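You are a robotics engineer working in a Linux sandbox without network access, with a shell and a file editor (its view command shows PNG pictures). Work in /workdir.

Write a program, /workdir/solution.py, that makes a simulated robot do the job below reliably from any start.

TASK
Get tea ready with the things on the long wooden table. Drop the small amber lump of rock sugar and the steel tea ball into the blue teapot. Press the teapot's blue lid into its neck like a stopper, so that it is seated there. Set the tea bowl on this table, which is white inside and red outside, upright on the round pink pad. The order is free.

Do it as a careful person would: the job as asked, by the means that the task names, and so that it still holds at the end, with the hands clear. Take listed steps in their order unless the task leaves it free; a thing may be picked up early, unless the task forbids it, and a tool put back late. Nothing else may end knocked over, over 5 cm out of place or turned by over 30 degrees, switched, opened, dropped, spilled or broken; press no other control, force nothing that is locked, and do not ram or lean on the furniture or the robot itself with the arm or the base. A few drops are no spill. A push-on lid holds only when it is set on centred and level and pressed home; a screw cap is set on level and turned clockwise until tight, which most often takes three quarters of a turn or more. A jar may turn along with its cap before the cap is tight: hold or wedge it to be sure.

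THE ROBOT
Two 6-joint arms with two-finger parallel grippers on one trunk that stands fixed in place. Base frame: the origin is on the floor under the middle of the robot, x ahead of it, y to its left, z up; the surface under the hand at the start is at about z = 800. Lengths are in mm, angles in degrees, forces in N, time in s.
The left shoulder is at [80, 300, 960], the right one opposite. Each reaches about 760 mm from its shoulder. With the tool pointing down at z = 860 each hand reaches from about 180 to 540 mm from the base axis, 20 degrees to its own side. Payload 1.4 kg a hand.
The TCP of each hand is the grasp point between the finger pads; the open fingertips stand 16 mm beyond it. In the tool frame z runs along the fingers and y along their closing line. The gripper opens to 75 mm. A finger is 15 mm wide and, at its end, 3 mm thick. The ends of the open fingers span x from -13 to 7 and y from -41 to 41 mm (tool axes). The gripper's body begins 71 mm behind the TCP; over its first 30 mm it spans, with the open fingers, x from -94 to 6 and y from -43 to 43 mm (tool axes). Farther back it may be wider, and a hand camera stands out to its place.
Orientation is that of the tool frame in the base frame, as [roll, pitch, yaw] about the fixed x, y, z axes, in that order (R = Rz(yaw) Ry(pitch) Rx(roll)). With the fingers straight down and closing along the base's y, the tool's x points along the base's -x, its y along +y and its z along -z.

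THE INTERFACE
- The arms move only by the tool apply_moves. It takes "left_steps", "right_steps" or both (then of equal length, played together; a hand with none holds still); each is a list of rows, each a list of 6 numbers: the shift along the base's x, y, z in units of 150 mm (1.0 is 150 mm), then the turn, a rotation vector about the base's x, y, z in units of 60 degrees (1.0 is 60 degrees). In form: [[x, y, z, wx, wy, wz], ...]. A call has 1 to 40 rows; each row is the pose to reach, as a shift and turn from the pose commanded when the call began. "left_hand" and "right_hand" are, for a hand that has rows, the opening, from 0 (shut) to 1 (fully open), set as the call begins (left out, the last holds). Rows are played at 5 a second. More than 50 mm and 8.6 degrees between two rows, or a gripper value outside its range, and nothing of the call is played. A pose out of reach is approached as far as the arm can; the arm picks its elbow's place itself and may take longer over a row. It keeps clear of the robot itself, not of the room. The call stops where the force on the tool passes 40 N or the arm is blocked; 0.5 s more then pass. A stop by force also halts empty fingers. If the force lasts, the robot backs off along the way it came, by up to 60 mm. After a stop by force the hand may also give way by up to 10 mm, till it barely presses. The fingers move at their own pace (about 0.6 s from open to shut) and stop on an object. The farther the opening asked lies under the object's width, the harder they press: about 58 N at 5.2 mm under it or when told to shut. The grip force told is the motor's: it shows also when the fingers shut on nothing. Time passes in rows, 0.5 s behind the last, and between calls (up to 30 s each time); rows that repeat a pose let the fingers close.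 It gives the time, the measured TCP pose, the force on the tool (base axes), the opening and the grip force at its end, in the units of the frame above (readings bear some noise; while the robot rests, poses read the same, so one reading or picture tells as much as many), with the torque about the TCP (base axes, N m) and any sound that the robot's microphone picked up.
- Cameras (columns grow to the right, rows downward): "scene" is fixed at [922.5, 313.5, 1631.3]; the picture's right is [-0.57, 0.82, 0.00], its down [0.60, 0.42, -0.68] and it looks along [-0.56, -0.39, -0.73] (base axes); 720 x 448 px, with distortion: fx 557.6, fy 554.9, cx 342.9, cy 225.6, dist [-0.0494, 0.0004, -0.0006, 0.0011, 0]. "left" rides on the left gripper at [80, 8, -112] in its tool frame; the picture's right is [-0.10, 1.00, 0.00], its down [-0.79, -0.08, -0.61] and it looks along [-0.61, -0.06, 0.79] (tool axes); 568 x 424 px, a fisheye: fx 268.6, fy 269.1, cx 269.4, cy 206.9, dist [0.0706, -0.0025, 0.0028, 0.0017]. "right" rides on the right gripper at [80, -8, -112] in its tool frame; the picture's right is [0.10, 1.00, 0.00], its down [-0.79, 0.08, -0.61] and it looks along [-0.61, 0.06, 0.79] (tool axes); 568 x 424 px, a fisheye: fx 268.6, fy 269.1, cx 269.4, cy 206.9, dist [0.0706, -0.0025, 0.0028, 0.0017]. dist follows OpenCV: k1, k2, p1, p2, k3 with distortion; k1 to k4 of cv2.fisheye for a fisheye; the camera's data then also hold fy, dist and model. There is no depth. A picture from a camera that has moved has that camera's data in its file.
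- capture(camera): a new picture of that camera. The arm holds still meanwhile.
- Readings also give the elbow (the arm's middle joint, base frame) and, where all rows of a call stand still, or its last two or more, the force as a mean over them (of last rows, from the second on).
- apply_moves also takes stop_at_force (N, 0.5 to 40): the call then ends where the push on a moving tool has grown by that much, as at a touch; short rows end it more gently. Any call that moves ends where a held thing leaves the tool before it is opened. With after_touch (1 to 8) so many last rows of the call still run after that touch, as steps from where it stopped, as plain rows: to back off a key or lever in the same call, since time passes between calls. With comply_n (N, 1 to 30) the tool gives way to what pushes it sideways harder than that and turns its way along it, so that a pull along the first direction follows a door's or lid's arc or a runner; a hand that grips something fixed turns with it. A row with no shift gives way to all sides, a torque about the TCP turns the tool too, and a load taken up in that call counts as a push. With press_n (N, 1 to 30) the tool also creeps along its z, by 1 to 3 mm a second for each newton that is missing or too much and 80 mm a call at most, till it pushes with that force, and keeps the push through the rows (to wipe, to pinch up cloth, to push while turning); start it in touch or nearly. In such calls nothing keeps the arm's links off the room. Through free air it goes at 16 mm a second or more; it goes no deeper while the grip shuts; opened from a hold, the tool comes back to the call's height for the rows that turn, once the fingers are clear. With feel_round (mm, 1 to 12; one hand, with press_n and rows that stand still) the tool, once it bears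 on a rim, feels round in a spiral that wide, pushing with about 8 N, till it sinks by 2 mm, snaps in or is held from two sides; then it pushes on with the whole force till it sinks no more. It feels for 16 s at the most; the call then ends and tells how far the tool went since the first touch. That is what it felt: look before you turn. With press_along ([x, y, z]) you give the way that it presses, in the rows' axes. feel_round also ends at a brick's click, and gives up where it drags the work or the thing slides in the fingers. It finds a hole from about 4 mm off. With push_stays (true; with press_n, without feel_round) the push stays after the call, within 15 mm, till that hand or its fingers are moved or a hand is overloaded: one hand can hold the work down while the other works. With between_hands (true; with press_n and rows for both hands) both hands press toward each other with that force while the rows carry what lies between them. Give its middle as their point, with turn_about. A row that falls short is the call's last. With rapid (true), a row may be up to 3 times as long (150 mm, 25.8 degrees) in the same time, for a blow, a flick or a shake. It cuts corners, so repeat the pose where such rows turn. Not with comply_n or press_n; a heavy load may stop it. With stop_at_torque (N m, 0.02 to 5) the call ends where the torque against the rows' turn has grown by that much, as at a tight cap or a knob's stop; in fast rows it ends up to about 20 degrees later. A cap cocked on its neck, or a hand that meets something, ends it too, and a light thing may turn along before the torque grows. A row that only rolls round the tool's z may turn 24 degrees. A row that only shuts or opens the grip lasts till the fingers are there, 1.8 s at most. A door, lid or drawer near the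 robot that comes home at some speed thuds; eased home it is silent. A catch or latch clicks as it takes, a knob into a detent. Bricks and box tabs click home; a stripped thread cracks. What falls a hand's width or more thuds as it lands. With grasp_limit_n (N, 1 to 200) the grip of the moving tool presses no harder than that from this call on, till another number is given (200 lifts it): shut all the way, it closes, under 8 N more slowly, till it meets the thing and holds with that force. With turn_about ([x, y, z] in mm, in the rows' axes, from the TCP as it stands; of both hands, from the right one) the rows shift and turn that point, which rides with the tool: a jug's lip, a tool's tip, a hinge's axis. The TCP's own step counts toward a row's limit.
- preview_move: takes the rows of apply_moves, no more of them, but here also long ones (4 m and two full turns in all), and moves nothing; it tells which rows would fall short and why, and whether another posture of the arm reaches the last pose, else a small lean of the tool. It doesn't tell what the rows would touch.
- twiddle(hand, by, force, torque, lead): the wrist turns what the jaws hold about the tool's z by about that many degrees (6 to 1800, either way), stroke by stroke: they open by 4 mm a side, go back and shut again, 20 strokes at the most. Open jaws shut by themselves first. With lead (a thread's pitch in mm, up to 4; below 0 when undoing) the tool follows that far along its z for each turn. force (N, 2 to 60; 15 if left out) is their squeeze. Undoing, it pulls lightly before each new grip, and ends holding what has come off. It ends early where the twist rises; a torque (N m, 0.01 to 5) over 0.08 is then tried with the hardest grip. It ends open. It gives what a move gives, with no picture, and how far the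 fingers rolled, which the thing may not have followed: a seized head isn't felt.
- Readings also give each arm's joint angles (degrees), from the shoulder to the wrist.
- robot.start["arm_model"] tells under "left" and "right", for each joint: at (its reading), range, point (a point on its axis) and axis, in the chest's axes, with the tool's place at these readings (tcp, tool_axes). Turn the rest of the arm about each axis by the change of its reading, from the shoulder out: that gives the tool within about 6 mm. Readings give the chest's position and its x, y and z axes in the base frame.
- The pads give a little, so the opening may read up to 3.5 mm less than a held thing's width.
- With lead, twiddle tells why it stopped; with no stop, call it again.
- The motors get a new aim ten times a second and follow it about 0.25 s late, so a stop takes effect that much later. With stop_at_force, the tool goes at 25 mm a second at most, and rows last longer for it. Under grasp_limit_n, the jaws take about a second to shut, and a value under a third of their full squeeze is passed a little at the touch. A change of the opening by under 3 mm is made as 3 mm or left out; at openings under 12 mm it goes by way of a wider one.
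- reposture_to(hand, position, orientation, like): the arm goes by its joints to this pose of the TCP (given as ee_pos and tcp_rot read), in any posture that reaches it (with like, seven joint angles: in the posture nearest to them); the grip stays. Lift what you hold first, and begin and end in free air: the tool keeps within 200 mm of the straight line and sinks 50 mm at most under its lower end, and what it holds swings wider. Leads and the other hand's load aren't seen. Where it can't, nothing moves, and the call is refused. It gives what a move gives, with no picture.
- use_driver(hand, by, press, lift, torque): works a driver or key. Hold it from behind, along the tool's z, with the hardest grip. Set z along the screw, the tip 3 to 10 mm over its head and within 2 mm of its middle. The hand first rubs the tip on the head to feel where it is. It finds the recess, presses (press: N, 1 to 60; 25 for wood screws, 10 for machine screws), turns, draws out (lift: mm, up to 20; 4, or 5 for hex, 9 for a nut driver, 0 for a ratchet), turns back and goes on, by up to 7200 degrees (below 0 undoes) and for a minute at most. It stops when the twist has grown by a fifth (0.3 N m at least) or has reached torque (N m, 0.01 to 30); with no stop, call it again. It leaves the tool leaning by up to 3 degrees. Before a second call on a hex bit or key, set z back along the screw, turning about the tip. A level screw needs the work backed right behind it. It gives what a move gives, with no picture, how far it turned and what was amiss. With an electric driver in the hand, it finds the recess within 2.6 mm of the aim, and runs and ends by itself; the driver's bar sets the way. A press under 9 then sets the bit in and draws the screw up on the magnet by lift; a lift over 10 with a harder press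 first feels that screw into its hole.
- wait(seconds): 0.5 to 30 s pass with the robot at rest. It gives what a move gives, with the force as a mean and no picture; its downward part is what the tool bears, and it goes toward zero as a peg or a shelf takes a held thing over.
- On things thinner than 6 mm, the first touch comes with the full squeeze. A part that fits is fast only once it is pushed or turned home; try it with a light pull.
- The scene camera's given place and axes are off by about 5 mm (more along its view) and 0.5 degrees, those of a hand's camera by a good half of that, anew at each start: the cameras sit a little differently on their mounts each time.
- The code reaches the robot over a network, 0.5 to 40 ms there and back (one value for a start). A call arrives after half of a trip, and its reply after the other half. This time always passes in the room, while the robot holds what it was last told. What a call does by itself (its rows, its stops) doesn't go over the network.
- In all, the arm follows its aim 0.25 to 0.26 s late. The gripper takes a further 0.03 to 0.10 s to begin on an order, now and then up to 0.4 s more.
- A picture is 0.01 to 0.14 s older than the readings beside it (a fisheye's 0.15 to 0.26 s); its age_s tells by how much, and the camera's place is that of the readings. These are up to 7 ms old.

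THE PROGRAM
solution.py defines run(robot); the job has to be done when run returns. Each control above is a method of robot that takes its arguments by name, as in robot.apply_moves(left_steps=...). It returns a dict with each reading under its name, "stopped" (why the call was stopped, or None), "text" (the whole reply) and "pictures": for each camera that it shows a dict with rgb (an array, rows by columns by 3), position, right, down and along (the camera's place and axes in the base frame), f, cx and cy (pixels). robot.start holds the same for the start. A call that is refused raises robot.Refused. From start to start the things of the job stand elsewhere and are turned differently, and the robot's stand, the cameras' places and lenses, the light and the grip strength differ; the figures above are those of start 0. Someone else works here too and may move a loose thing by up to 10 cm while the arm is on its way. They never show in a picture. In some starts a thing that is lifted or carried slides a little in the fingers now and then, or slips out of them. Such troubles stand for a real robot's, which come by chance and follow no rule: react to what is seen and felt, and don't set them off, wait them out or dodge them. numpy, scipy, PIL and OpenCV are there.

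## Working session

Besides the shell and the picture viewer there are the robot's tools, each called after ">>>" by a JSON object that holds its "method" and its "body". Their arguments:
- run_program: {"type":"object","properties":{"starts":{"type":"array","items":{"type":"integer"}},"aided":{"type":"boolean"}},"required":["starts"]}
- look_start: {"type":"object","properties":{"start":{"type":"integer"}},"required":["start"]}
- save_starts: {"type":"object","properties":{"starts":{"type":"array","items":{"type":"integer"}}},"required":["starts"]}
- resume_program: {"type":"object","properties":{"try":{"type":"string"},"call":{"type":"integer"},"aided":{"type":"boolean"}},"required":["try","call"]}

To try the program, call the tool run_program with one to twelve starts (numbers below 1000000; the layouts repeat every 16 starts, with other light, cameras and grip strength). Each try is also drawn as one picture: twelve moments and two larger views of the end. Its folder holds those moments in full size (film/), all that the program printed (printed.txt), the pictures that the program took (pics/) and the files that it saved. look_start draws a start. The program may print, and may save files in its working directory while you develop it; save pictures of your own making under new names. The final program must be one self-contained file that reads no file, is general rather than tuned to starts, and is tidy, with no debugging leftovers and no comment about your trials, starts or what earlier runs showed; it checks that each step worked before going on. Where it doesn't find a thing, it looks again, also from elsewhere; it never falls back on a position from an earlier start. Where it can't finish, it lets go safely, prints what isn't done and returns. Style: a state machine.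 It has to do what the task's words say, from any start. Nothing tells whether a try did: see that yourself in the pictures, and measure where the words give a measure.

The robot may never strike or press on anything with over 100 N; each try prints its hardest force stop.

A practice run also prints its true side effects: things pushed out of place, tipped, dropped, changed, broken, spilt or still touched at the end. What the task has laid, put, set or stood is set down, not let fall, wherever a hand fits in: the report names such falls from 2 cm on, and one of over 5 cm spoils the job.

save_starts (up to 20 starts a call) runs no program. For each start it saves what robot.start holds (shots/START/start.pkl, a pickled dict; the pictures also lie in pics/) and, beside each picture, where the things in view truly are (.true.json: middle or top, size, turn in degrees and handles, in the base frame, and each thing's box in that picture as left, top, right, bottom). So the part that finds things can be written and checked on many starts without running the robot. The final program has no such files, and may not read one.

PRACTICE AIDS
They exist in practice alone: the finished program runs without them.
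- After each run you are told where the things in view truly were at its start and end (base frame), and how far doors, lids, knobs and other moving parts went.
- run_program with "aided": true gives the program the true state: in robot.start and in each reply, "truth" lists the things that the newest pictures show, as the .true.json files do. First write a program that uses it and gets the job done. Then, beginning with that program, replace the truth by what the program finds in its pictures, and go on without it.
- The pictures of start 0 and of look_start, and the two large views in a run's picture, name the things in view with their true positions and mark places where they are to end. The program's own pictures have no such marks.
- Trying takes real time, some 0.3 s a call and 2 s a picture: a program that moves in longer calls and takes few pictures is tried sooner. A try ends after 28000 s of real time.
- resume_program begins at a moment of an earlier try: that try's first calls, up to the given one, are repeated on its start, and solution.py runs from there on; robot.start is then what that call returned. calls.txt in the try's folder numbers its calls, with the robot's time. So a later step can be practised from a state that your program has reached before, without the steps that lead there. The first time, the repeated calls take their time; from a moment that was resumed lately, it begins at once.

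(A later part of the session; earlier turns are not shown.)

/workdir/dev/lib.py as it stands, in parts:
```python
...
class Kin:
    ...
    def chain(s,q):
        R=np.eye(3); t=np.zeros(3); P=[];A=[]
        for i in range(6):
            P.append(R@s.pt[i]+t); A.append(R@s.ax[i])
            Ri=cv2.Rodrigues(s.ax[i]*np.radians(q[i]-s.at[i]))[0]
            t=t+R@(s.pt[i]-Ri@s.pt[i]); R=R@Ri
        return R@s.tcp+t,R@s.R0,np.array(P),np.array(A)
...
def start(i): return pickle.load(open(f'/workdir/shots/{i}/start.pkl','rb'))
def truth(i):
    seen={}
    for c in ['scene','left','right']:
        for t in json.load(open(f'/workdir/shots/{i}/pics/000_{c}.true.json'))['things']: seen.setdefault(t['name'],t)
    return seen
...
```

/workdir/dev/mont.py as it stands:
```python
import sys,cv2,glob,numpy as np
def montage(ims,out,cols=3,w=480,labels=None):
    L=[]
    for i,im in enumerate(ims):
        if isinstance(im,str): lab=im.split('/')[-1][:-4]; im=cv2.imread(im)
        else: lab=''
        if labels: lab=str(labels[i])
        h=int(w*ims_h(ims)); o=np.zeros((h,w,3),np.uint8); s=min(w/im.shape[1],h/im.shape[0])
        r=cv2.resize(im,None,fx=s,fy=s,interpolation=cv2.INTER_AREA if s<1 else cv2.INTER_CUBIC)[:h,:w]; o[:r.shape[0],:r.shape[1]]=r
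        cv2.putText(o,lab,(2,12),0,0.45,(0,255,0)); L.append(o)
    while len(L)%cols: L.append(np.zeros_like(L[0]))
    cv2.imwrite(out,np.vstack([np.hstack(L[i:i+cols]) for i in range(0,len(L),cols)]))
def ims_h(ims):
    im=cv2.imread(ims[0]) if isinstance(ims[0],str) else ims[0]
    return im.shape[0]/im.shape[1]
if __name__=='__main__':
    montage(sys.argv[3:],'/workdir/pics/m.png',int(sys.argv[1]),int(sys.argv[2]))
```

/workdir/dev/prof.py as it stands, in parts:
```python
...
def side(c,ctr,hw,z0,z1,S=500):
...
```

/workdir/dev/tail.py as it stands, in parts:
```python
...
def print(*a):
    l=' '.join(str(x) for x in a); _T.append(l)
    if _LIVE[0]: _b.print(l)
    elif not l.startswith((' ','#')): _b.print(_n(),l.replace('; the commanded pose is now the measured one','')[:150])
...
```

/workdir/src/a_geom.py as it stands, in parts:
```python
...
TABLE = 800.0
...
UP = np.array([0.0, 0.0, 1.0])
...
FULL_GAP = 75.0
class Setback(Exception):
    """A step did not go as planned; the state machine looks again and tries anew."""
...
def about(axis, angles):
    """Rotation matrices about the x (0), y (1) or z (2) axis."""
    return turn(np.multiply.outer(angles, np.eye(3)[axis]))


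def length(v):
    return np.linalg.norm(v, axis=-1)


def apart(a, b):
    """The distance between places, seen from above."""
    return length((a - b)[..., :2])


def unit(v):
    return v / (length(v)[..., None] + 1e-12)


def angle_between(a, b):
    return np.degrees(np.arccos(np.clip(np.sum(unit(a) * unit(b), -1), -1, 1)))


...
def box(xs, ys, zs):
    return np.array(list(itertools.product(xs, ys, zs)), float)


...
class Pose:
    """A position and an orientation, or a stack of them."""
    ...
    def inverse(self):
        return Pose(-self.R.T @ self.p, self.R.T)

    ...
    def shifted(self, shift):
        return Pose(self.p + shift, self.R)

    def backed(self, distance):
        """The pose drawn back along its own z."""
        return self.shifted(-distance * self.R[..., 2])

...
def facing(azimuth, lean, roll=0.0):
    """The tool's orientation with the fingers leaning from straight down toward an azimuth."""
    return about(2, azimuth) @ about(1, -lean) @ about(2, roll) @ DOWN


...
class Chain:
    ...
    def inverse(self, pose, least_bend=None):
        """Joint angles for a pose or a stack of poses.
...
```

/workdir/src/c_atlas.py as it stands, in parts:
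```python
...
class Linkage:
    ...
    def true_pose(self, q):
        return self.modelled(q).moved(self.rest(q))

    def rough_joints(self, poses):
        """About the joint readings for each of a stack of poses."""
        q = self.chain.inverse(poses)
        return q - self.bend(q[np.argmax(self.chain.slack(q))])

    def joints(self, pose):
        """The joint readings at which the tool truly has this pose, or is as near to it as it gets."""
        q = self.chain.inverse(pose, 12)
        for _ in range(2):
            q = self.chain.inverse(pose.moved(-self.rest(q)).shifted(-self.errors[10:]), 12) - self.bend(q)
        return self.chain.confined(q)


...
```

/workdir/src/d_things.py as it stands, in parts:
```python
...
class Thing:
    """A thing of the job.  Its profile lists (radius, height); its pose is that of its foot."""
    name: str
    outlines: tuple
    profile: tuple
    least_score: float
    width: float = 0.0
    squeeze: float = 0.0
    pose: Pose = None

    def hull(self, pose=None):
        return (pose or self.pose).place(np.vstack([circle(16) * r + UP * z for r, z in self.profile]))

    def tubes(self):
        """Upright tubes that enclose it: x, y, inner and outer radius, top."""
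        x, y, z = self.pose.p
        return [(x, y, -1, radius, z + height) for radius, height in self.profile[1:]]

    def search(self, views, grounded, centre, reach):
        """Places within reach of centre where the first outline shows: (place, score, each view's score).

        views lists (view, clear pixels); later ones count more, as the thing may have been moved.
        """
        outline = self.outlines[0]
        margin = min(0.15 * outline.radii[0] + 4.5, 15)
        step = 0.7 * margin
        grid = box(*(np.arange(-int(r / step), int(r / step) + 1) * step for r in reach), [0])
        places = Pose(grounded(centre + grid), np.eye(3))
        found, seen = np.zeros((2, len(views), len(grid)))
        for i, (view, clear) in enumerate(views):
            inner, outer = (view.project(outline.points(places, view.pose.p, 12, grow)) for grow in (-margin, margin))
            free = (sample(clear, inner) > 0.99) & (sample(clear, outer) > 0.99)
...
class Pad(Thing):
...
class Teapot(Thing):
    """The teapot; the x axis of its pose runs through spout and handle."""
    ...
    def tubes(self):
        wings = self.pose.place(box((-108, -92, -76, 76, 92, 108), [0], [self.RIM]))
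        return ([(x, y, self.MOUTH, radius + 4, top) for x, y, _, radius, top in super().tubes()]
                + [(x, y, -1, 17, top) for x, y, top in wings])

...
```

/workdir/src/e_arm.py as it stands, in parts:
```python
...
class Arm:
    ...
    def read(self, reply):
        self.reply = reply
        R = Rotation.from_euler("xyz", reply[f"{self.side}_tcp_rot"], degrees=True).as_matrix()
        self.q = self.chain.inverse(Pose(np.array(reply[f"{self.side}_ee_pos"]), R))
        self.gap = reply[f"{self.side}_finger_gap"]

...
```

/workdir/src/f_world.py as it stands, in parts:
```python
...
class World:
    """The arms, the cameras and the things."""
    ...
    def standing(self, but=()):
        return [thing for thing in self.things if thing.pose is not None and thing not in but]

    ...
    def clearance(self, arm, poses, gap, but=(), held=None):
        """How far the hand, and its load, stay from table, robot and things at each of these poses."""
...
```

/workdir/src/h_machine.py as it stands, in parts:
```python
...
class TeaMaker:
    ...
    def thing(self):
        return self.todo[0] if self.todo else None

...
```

```bash
cd /workdir && cat > src/g_plan.py <<'E'
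# ---------------------------------------------------------------------------------------------
# Choosing poses and routes.  A plan is (cost, pose); one that cannot be done costs infinitely much.
# ---------------------------------------------------------------------------------------------

LEANS = (-16.0, -8.0, 0.0, 8.0, 16.0, 22.0, 28.0, 33.0, 38.0, 42.0, 45.0, 48.0)
BOWL_WALL = 22.0
RELAY_COST = 40.0


def cheapest(plans):
    cost, choice = min(plans, key=lambda plan: plan[0], default=(np.inf, None))
    return cost, choice if cost < np.inf else None


def holding(point, at, R):
    """The tool's pose, turned by R, that has this point at the place 'at' of the tool frame."""
    return Pose(np.array(point, float) - R @ np.array(at, float), R)


def grasps(world, thing):
    """Plans for the tool in a thing's frame: the bowl is taken by its wall, the lid by its knob."""
    if thing is world.bowl:
        return [((lean / 35) ** 2, holding((-56, 0, 52), (-4, 0, -7), facing(0, BOWL_WALL, roll) @ about(1, -lean)))
                for roll in (-90, 90) for lean in (0, 15, 28, 40)]
    height, at = {world.lid: (44, (-2.5, 0, 3)), world.ball: (21, (-2, 0, 2)), world.sugar: (8, (2, 0, 11))}[thing]
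    return [((lean / 24) ** 2, holding((0, 0, height), at, facing(0, lean))) for lean in LEANS]


def best_turn(world, arm, foot, grasp, gap, but, held=None, prefer=None):
    """Turn a grasp about the upright through foot for the best reach and clearance.

    The arm must also reach the pose drawn back for a look, and raised.
    """
    poses = Pose(foot, about(2, np.arange(-180.0, 180.0, 5.0))) @ grasp
    q, *others = (arm.linkage.rough_joints(each) for each in (poses, poses.backed(70), poses.shifted(30 * UP)))
    slack = arm.chain.slack(np.array([q, *others])).min(0)
    fit = np.flatnonzero(slack > 2.5)
    if not len(fit):
        return np.inf, None
    poses, slack, q = poses[fit], slack[fit], q[fit]
    room = np.minimum(world.clearance(arm, poses, gap, but, held),
                      world.clearance(arm, poses.backed(40), gap, but) + 5)
    cost = ((6 / slack) ** 2 + (8 / np.maximum(room, 0.1)) ** 2 + (q[:, 4] / 40) ** 2 + (q[:, 5] / 110) ** 2
            + (prefer(poses) if prefer else 0))
    return cheapest((cost[i], poses[i]) for i in np.flatnonzero(room > 3.5))


def plan_drop(world, arm, thing, held):
    """The pose from which a held thing drops into the teapot by the shortest way."""
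    centre, plans = held.place([0, 0, thing.outlines[0].height]), []
    for lean, height in itertools.product(range(0, 51, 10), (-6, 6, 18)):
        grasp = holding((0, 0, Teapot.RIM + height), centre, facing(0, lean))
        cost, pose = best_turn(world, arm, world.pot.pose.p, grasp, thing.width + 2, (thing,), thing.hull(held))
        plans.append((cost + (lean / 40) ** 2 + ((height + 6) / 14) ** 2, pose))
    return cheapest(plans)


def plan_standing(world, arm, thing, held, places):
    """The pose at which a held thing stands upright at one of these (cost, place)."""
    plans = []
    for extra, place in places:
        if extra < cheapest(plans)[0]:
            cost, pose = best_turn(world, arm, place, held.inverse(), thing.opening, (thing,), thing.hull(held))
            plans.append((cost + extra, pose))
    return cheapest(plans)


def plan_delivery(world, arm, thing, held):
    """The pose at which a held thing is where it is to go; the bowl as near the pad's middle as can be."""
    if thing is world.lid:
        return best_turn(world, arm, world.pot.seat, held.inverse(), thing.opening, (thing,))
    if thing is not world.bowl:
        return plan_drop(world, arm, thing, held)
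    middle = world.pad.pose.p + Pad.TOP * UP
    inward = unit((arm.chain.root - middle) * [1, 1, 0])
    places = [((short / 20) ** 2, middle + short * inward) for short in range(0, 101, 10)]
    return plan_standing(world, arm, thing, held, places)


def plan_parking(world, arm, thing, held):
    """The pose at which a held thing stands on a free part of the table, if possible between the arms."""
    places = box(np.arange(300, 541, 40), np.arange(-440, 441, 40), [TABLE])
    for x, y, _, radius, _ in (tube for other in world.standing((thing,)) for tube in other.tubes()):
        places = places[apart(places, np.array([x, y, 0])) > radius + thing.radius + 25]
    costs = (length(places - [380, 0, TABLE]) / 60) ** 2
    return plan_standing(world, arm, thing, held, [(costs[i], places[i]) for i in np.argsort(costs)])


def plan_pick(world, thing):
    """The arm and the pose for taking a thing, so that it can be brought to its place or to the other arm."""
    def across(poses):
        off = angle_between(poses.R[..., 1], thing.pose.R[:, 1])
        off = np.minimum(off, 180 - off)
        return np.minimum((off / 10) ** 2, 3 + ((90 - off) / 8) ** 2)

    plans = []
    for arm, (extra, grasp) in itertools.product(world.arms, grasps(world, thing)):
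        cost, pose = best_turn(world, arm, thing.pose.p, grasp, thing.opening, (thing,),
                               prefer=across if thing is world.sugar else None)
        if cost + extra < cheapest(plans)[0]:
            onward = min(plan_delivery(world, arm, thing, grasp.inverse())[0], RELAY_COST)
            plans.append((cost + extra + onward, (arm, pose)))
    choice = cheapest(plans)[1]
    if choice is None:
        raise Setback(f"no hand can take the {thing.name}")
    return choice


def route(world, arm, goal):
    """Joint angles that lead to a pose, with the arm raised at the shoulder as far as things demand."""
    end = arm.linkage.joints(goal)
    load = arm.load.hull(arm.held) if arm.load else None
    raised = np.array([0, -1, 0, 0, 0, 0])
    best = (-np.inf, None)
    for first, last in sorted(itertools.product((0, 4, 9, 15, 24), repeat=2), key=sum):
        corners = [arm.q, arm.q + first * raised, end + last * raised, end]
        path = np.vstack([np.linspace(a, b, int(np.abs(b - a).max() / 2) + 1, endpoint=False)
                          for a, b in zip(corners, corners[1:])] + [end])
        poses = [arm.linkage.true_pose(q) for q in path]
        poses = Pose(np.array([pose.p for pose in poses]), np.array([pose.R for pose in poses]))
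        room = world.clearance(arm, poses, max(arm.gap, 1), (arm.load,), load)
        needed = np.minimum(25, np.minimum(room[0] + 0.2 * length(poses.p - poses.p[0]),
                                           room[-1] + 0.2 * length(poses.p - poses.p[-1])) - 2)
        best = max(best, ((room - needed).min(), path), key=lambda option: option[0])
        if best[0] >= 0:
            break
    if best[0] < -12:
        raise Setback(f"no free way for the {arm.side} hand")
    return best[1]


E
python3 - <<'E'
import re
p='/workdir/src/d_things.py'; s=open(p).read()
s=s.replace('''    squeeze: float = 0.0
    pose: Pose = None

''','''    squeeze: float = 0.0
    pose: Pose = None
    found: bool = False

    @property
    def radius(self):
        return max(radius for radius, _ in self.profile)

    @property
    def opening(self):
        """The gap between the fingers for taking it."""
        return min(self.width + 28, FULL_GAP)

    def forget(self):
        self.pose, self.found = None, False

''')
s=s.replace('''    """A thing of the job.  Its profile lists (radius, height); its pose is that of its foot."""''','''    """A thing of the job, with the width at which it is gripped and the squeeze that it bears.

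    Its profile lists (radius, height).  Its pose is that of its foot, where it was seen last;
    found tells whether the last look for it succeeded.
    """''')
open(p,'w').write(s)
E
cat > dev/t_plan.py <<'E'
exec(open('/workdir/dev/base.py').read())
N=['quilted pot pad','teapot','tea bowl','teapot lid','rock sugar lump','filled tea ball']
class Fake:
    def __init__(s,st): s.start=st
def desc(arm,pose):
    q=arm.chain.inverse(pose); return 'lean %2.0f yaw %3.0f roll %4.0f slack %2.0f'%(angle_between(pose.R[:,2],-UP),q[4],q[5],arm.chain.slack(q))
def layout(i):
    w=World(Fake(start(i))); T=truth(i)
    for k in range(i+16,76,16): T={**truth(k),**T}
    for th,n in zip(w.things,N): th.pose=Pose(np.r_[T[n]['centre'][:2],TABLE],about(2,T[n].get('yaw',0)))
    return w
def go(w,i,only=None):
    for th in (w.ball,w.sugar,w.lid,w.bowl):
        t0=time.time()
        if not only or th.name in only:
            try: arm,pose=plan_pick(w,th)
            except Setback as e: print(i,e,th.pose.p); continue
            held=pose.inverse()@th.pose
            c,p2=plan_delivery(w,arm,th,held); tag=''
            if p2 is None: c,p2=plan_parking(w,arm,th,held); tag='PARK'
            end=(p2@held).place([0,0,th.outlines[0].height if th in (w.ball,w.sugar) else 0])
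            print(i,'%-8s'%th.name,arm.side[0],desc(arm,pose),'room %3.0f'%w.clearance(arm,pose[None],th.opening,(th,))[0],'| cost %.1f'%c,desc(arm,p2),(end-(w.pad if th is w.bowl else w.pot).pose.p).round(0),tag,'%.1fs'%(time.time()-t0),flush=True)
        if th is w.lid: th.pose=Pose(w.pot.seat,np.eye(3))
        elif th is not w.bowl: th.pose=None
if __name__=='__main__':
    for i in map(int,sys.argv[1:]): go(layout(i),i)
E
python3 dev/t_plan.py $(seq 0 15)
```

```text
0 tea ball l lean  8 yaw   0 roll    1 slack 35 room  14 | cost 2.3 lean 20 yaw   0 roll    0 slack 14 [  0.   0. 122.]  3.2s
0 sugar    l lean  8 yaw   8 roll  -98 slack 20 room  13 | cost 0.9 lean 20 yaw   0 roll    0 slack 14 [  0.   0. 110.]  1.4s
0 lid      l lean 33 yaw   0 roll    0 slack 11 room  74 | cost 0.3 lean 33 yaw   1 roll    1 slack 23 [  0.   0. 104.]  0.5sTraceback (most recent call last):
  File "/workdir/dev/t_plan.py", line 26, in <module>
    for i in map(int,sys.argv[1:]): go(layout(i),i)
                                    ~~^^^^^^^^^^^^^
  File "/workdir/dev/t_plan.py", line 21, in go
    end=(p2@held).place([0,0,th.outlines[0].height if th in (w.ball,w.sugar) else 0])
         ~~^~~~~
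TypeError: unsupported operand type(s) for @: 'NoneType' and 'Pose'
```

```bash
cd /workdir && python3 - <<'E'
p='/workdir/src/g_plan.py'; s=open(p).read()
a=s.index('def plan_standing'); b=s.index('def plan_pick')
s=s[:a]+'''def plan_standing(world, arm, thing, held, places, costs):
    """The pose at which a held thing stands upright at one of these places, apart from the other things."""
    for x, y, _, radius, _ in (tube for other in world.standing((thing, world.pad)) for tube in other.tubes()):
        costs = np.where(apart(places, np.array([x, y, 0])) > radius + thing.radius + 20, costs, np.inf)
    plans = []
    for i in np.argsort(costs):
        if costs[i] < cheapest(plans)[0]:
            cost, pose = best_turn(world, arm, places[i], held.inverse(), thing.opening, (thing,))
            plans.append((cost + costs[i], pose))
    return cheapest(plans)


def plan_delivery(world, arm, thing, held):
    """The pose at which a held thing is where it is to go; the bowl as near the pad's middle as can be."""
    if thing is world.lid:
        return best_turn(world, arm, world.pot.seat, held.inverse(), thing.opening, (thing,))
    if thing is not world.bowl:
        return plan_drop(world, arm, thing, held)
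    middle, short = world.pad.pose.p + Pad.TOP * UP, np.arange(0, 101, 10)
    inward = unit((arm.chain.root - middle) * [1, 1, 0])
    return plan_standing(world, arm, thing, held, middle + np.outer(short, inward), (short / 20) ** 2)


def plan_parking(world, arm, thing, held):
    """The pose at which a held thing stands on the bare table, if possible between the arms."""
    places = box(np.arange(300, 541, 40), np.arange(-440, 441, 40), [TABLE])
    if world.pad.pose is not None:
        places = places[apart(places, world.pad.pose.p) > world.pad.radius + thing.radius]
    return plan_standing(world, arm, thing, held, places, (apart(places, np.array([380, 0, 0])) / 60) ** 2)


'''+s[b:]
open(p,'w').write(s)
E
python3 dev/t_plan.py $(seq 0 15)
```

```text
0 tea ball l lean  8 yaw   0 roll    1 slack 35 room  14 | cost 2.3 lean 20 yaw   0 roll    0 slack 14 [  0.   0. 122.]  3.6s
0 sugar    l lean  8 yaw   8 roll  -98 slack 20 room  13 | cost 0.9 lean 20 yaw   0 roll    0 slack 14 [  0.   0. 110.]  1.1s
0 lid      l lean 33 yaw   0 roll    0 slack 11 room  74 | cost 0.3 lean 33 yaw   1 roll    1 slack 23 [  0.   0. 104.]  0.4s
0 tea bowl r lean 45 yaw  -8 roll   24 slack 41 room  46 | cost 2.0 lean 45 yaw  14 roll   46 slack 10 [-19.  -5.  15.]  0.6s
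1 tea ball r lean 38 yaw  -1 roll   -2 slack 14 room  39 | cost 2.1 lean 20 yaw  -1 roll   -2 slack 23 [  0.  -0. 122.]  4.1s
1 sugar    l lean 16 yaw  -0 roll   -1 slack 17 room  73 | cost 1.8 lean 40 yaw  -1 roll   -1 slack 14 [  0.   0. 110.]  1.4s
1 lid      r lean 16 yaw  -1 roll   -4 slack 28 room  24 | cost 0.6 lean 16 yaw  -1 roll   -2 slack 18 [  0.   0. 104.]  0.4s
1 tea bowl r lean 45 yaw   0 roll  -32 slack 24 room  25 | cost 2.0 lean 45 yaw -12 roll  -45 slack 10 [-19.  -5.  15.]  0.6s
2 tea ball r lean  8 yaw  -0 roll   -1 slack 21 room  61 | cost 2.1 lean 20 yaw  -0 roll   -1 slack 23 [  0.   0. 122.]  5.5s
2 sugar    r lean 16 yaw  -6 roll  -20 slack  9 room  15 | cost 0.7 lean 20 yaw  -0 roll   -1 slack 23 [  0.   0. 110.]  2.6s
2 lid      r lean 22 yaw  -0 roll   -1 slack 15 room  94 | cost 0.3 lean 22 yaw  -1 roll   -2 slack 23 [  0.   0. 104.]  0.5s
2 tea bowl r lean 45 yaw -22 roll    8 slack 27 room  34 | cost 0.9 lean 45 yaw   7 roll   39 slack 12 [-10.  -1.  15.]  0.9s
3 tea ball l lean  8 yaw  -0 roll   -1 slack 25 room  63 | cost 2.1 lean 20 yaw   1 roll    2 slack 21 [  0.   0. 122.]  3.7s
3 sugar    l lean  8 yaw  -8 roll  109 slack  9 room  16 | cost 0.7 lean 20 yaw   1 roll    2 slack 21 [  0.   0. 110.]  1.2s
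3 lid      r lean 28 yaw   1 roll    2 slack 38 room  87 | cost 0.5 lean 28 yaw  -0 roll   -0 slack 15 [  0.   0. 104.]  0.5s
3 tea bowl r lean 45 yaw  -8 roll   24 slack 42 room  24 | cost 1.3 lean 45 yaw   8 roll   40 slack 10 [-9. -4. 15.]  0.8s
4 tea ball r lean  8 yaw  -0 roll   -2 slack 23 room  43 | cost 2.1 lean 20 yaw   0 roll    1 slack 21 [  0.   0. 122.]  3.6s
4 sugar    l lean 48 yaw  26 roll   26 slack  8 room   9 | cost 0.7 lean 48 yaw  -0 roll   -0 slack 43 [-140.  254.    8.] PARK 0.4s
4 lid      r lean 22 yaw   0 roll    0 slack 36 room  71 | cost 0.4 lean 22 yaw   1 roll    2 slack 20 [  0.   0. 104.]  0.3s
4 tea bowl r lean 45 yaw   4 roll  -28 slack 19 room  46 | cost 5.7 lean 45 yaw -19 roll  -52 slack  8 [-40.  -2.  15.]  0.6s
5 tea ball l lean  0 yaw  -0 roll   -6 slack 31 room  48 | cost 2.1 lean 20 yaw  -1 roll   -2 slack 22 [  0.   0. 122.]  4.6s
5 sugar    l lean  0 yaw  -0 roll  -83 slack 26 room  27 | cost 0.7 lean 20 yaw  -1 roll   -2 slack 23 [  0.  -0. 110.]  2.3s
5 lid      r lean 22 yaw   0 roll    1 slack 36 room  97 | cost 0.5 lean 22 yaw   1 roll    1 slack 15 [  0.   0. 104.]  0.5s
5 tea bowl r lean 45 yaw -31 roll   -5 slack 30 room  34 | cost 0.6 lean 45 yaw   5 roll   38 slack 12 [ 0.  0. 15.]  0.5s
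6 tea ball l lean  0 yaw  -0 roll    7 slack 20 room  23 | cost 2.0 lean 10 yaw  -0 roll   -1 slack 23 [ -0.   0. 122.]  3.5s
6 sugar    l lean 22 yaw  -0 roll   -0 slack 15 room  37 | cost 0.6 lean 10 yaw  -0 roll   -1 slack 23 [  0.   0. 110.]  2.1s
6 lid      l lean 38 yaw  -1 roll   -1 slack 12 room  62 | cost 0.3 lean 38 yaw  -0 roll   -0 slack 36 [  0.   0. 104.]  0.4s
6 tea bowl l lean 45 yaw  32 roll    7 slack 27 room  19 | cost 1.0 lean 45 yaw  -6 roll  -39 slack 12 [-9.  4. 15.]  0.9s
7 tea ball l lean  0 yaw  -0 roll  -20 slack 33 room  27 | cost 1.9 lean 10 yaw  -0 roll   -1 slack 26 [  0.  -0. 122.]  4.6s
7 sugar    l lean  8 yaw   5 roll  -42 slack 32 room  12 | cost 0.5 lean 10 yaw  -0 roll   -1 slack 26 [  0.   0. 110.]  3.1s
7 lid      l lean 33 yaw  -0 roll   -1 slack 11 room  75 | cost 0.3 lean 33 yaw   1 roll    1 slack 36 [  0.   0. 104.]  0.4s
7 tea bowl l lean 45 yaw  35 roll   13 slack 24 room  14 | cost 0.9 lean 45 yaw  -9 roll  -41 slack 12 [-9.  4. 15.]  0.8s
8 tea ball l lean  0 yaw  -0 roll  -45 slack 26 room  23 | cost 2.1 lean 20 yaw   0 roll    1 slack 20 [  0.   0. 122.]  3.7s
8 sugar    l lean 16 yaw  14 roll   57 slack 15 room  60 | cost 0.7 lean 20 yaw   0 roll    1 slack 20 [  0.   0. 110.]  2.7s
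8 lid      l lean 28 yaw  -8 roll  -16 slack 13 room  14 | cost 0.3 lean 28 yaw  -0 roll   -1 slack 23 [  0.   0. 104.]  0.5s
8 tea bowl l lean 45 yaw   1 roll   33 slack 19 room  18 | cost 3.2 lean 45 yaw  10 roll   43 slack 10 [-29.   9.  15.]  0.6s
9 tea ball l lean  0 yaw  -0 roll  -17 slack 44 room  14 | cost 2.1 lean 20 yaw   1 roll    2 slack 26 [  0.   0. 122.]  3.6s
9 sugar    l lean  0 yaw  -0 roll  -40 slack 21 room  77 | cost 0.7 lean 20 yaw   1 roll    2 slack 26 [  0.   0. 110.]  2.3s
9 lid      r lean 28 yaw  -1 roll   -1 slack 31 room  67 | cost 0.5 lean 28 yaw   1 roll    2 slack 16 [  0.   0. 104.]  0.4s
9 tea bowl l lean 35 yaw  22 roll   -5 slack 31 room  19 | cost 0.8 lean 35 yaw -10 roll  -55 slack 12 [ 0.  0. 15.]  0.6s
10 tea ball l lean  0 yaw  -0 roll    1 slack 23 room  69 | cost 2.1 lean 20 yaw   0 roll    1 slack 28 [  0.   0. 122.]  4.2s
10 sugar    l lean 16 yaw -16 roll   99 slack 11 room  48 | cost 0.6 lean 20 yaw   0 roll    1 slack 28 [  0.   0. 110.]  1.4s
10 lid      l lean 38 yaw   1 roll    2 slack 12 room  62 | cost 0.3 lean 38 yaw   0 roll    0 slack 36 [  0.   0. 104.]  0.4s
10 tea bowl r lean 45 yaw -16 roll   16 slack 41 room  35 | cost 1.1 lean 45 yaw  11 roll   44 slack 11 [-9. -4. 15.]  0.7s
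11 tea ball l lean  0 yaw  -0 roll  -37 slack 32 room  26 | cost 2.1 lean 20 yaw   0 roll    0 slack 27 [ -0.   0. 122.]  4.0s
11 sugar    l lean  0 yaw  -0 roll  -58 slack 31 room  77 | cost 0.6 lean 20 yaw   0 roll    0 slack 27 [  0.   0. 110.]  2.7s
11 lid      l lean 28 yaw  -3 roll   -5 slack 15 room  13 | cost 0.3 lean 28 yaw   0 roll    0 slack 30 [  0.   0. 104.]  0.5s
11 tea bowl r lean 45 yaw -11 roll   20 slack 43 room  19 | cost 1.1 lean 45 yaw  12 roll   45 slack 11 [-9. -4. 15.]  0.6s
12 tea ball l lean  0 yaw  -0 roll  -54 slack 20 room  11 | cost 2.1 lean 20 yaw   0 roll    1 slack 19 [  0.   0. 122.]  1.6s
12 sugar    l lean 16 yaw  -6 roll  -20 slack 17 room  73 | cost 0.7 lean 20 yaw   0 roll    1 slack 19 [  0.   0. 110.]  2.2s
12 lid      l lean 22 yaw   0 roll    1 slack 28 room  54 | cost 0.4 lean 22 yaw  -0 roll   -1 slack 18 [  0.   0. 104.]  0.6s
12 tea bowl l lean 45 yaw  -6 roll   26 slack 23 room  46 | cost 6.3 lean 45 yaw  17 roll   50 slack  8 [-40.   4.  15.]  0.6s
13 tea ball r lean  0 yaw  -0 roll  -16 slack 24 room  27 | cost 2.1 lean 20 yaw  -1 roll   -2 slack 21 [  0.   0. 122.]  5.0s
13 sugar    l lean 16 yaw -14 roll  -62 slack 13 room  12 | cost 1.8 lean 40 yaw   0 roll    0 slack 14 [  0.   0. 110.]  0.7s
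13 lid      r lean 22 yaw   1 roll    1 slack 26 room  97 | cost 0.3 lean 22 yaw   1 roll    2 slack 21 [  0.   0. 104.]  0.3s
13 tea bowl r lean 45 yaw -11 roll  -43 slack  8 room  15 | cost 2.0 lean 45 yaw -11 roll  -43 slack 10 [-19.  -5.  15.]  0.5s
14 tea ball l lean  0 yaw  -0 roll    2 slack 37 room  21 | cost 2.1 lean 20 yaw   1 roll    2 slack 18 [  0.   0. 122.]  3.9s
14 sugar    l lean 28 yaw -15 roll  -31 slack 10 room  38 | cost 0.7 lean 20 yaw   1 roll    2 slack 18 [  0.   0. 110.]  1.0s
14 lid      r lean 38 yaw  -2 roll   -2 slack 40 room  62 | cost 0.5 lean 38 yaw  -1 roll   -1 slack 15 [  0.   0. 104.]  0.4s
14 tea bowl l lean 45 yaw   5 roll   38 slack 21 room  17 | cost 3.2 lean 45 yaw  12 roll   45 slack 10 [-29.   9.  15.]  0.6s
15 tea ball l lean  0 yaw  -0 roll   -1 slack 21 room  67 | cost 2.0 lean 10 yaw  -0 roll   -1 slack 23 [  0.   0. 122.]  4.2s
15 sugar    l lean  0 yaw  -0 roll   28 slack 36 room  37 | cost 0.6 lean 10 yaw  -0 roll   -1 slack 23 [  0.  -0. 110.]  2.3s
15 lid      l lean 33 yaw  -2 roll   -4 slack 15 room  48 | cost 0.3 lean 33 yaw  -1 roll   -1 slack 34 [  0.   0. 104.]  0.5s
15 tea bowl l lean 45 yaw  34 roll   10 slack 24 room  19 | cost 0.9 lean 45 yaw -12 roll  -44 slack 13 [-9.  4. 15.]  0.7s
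```

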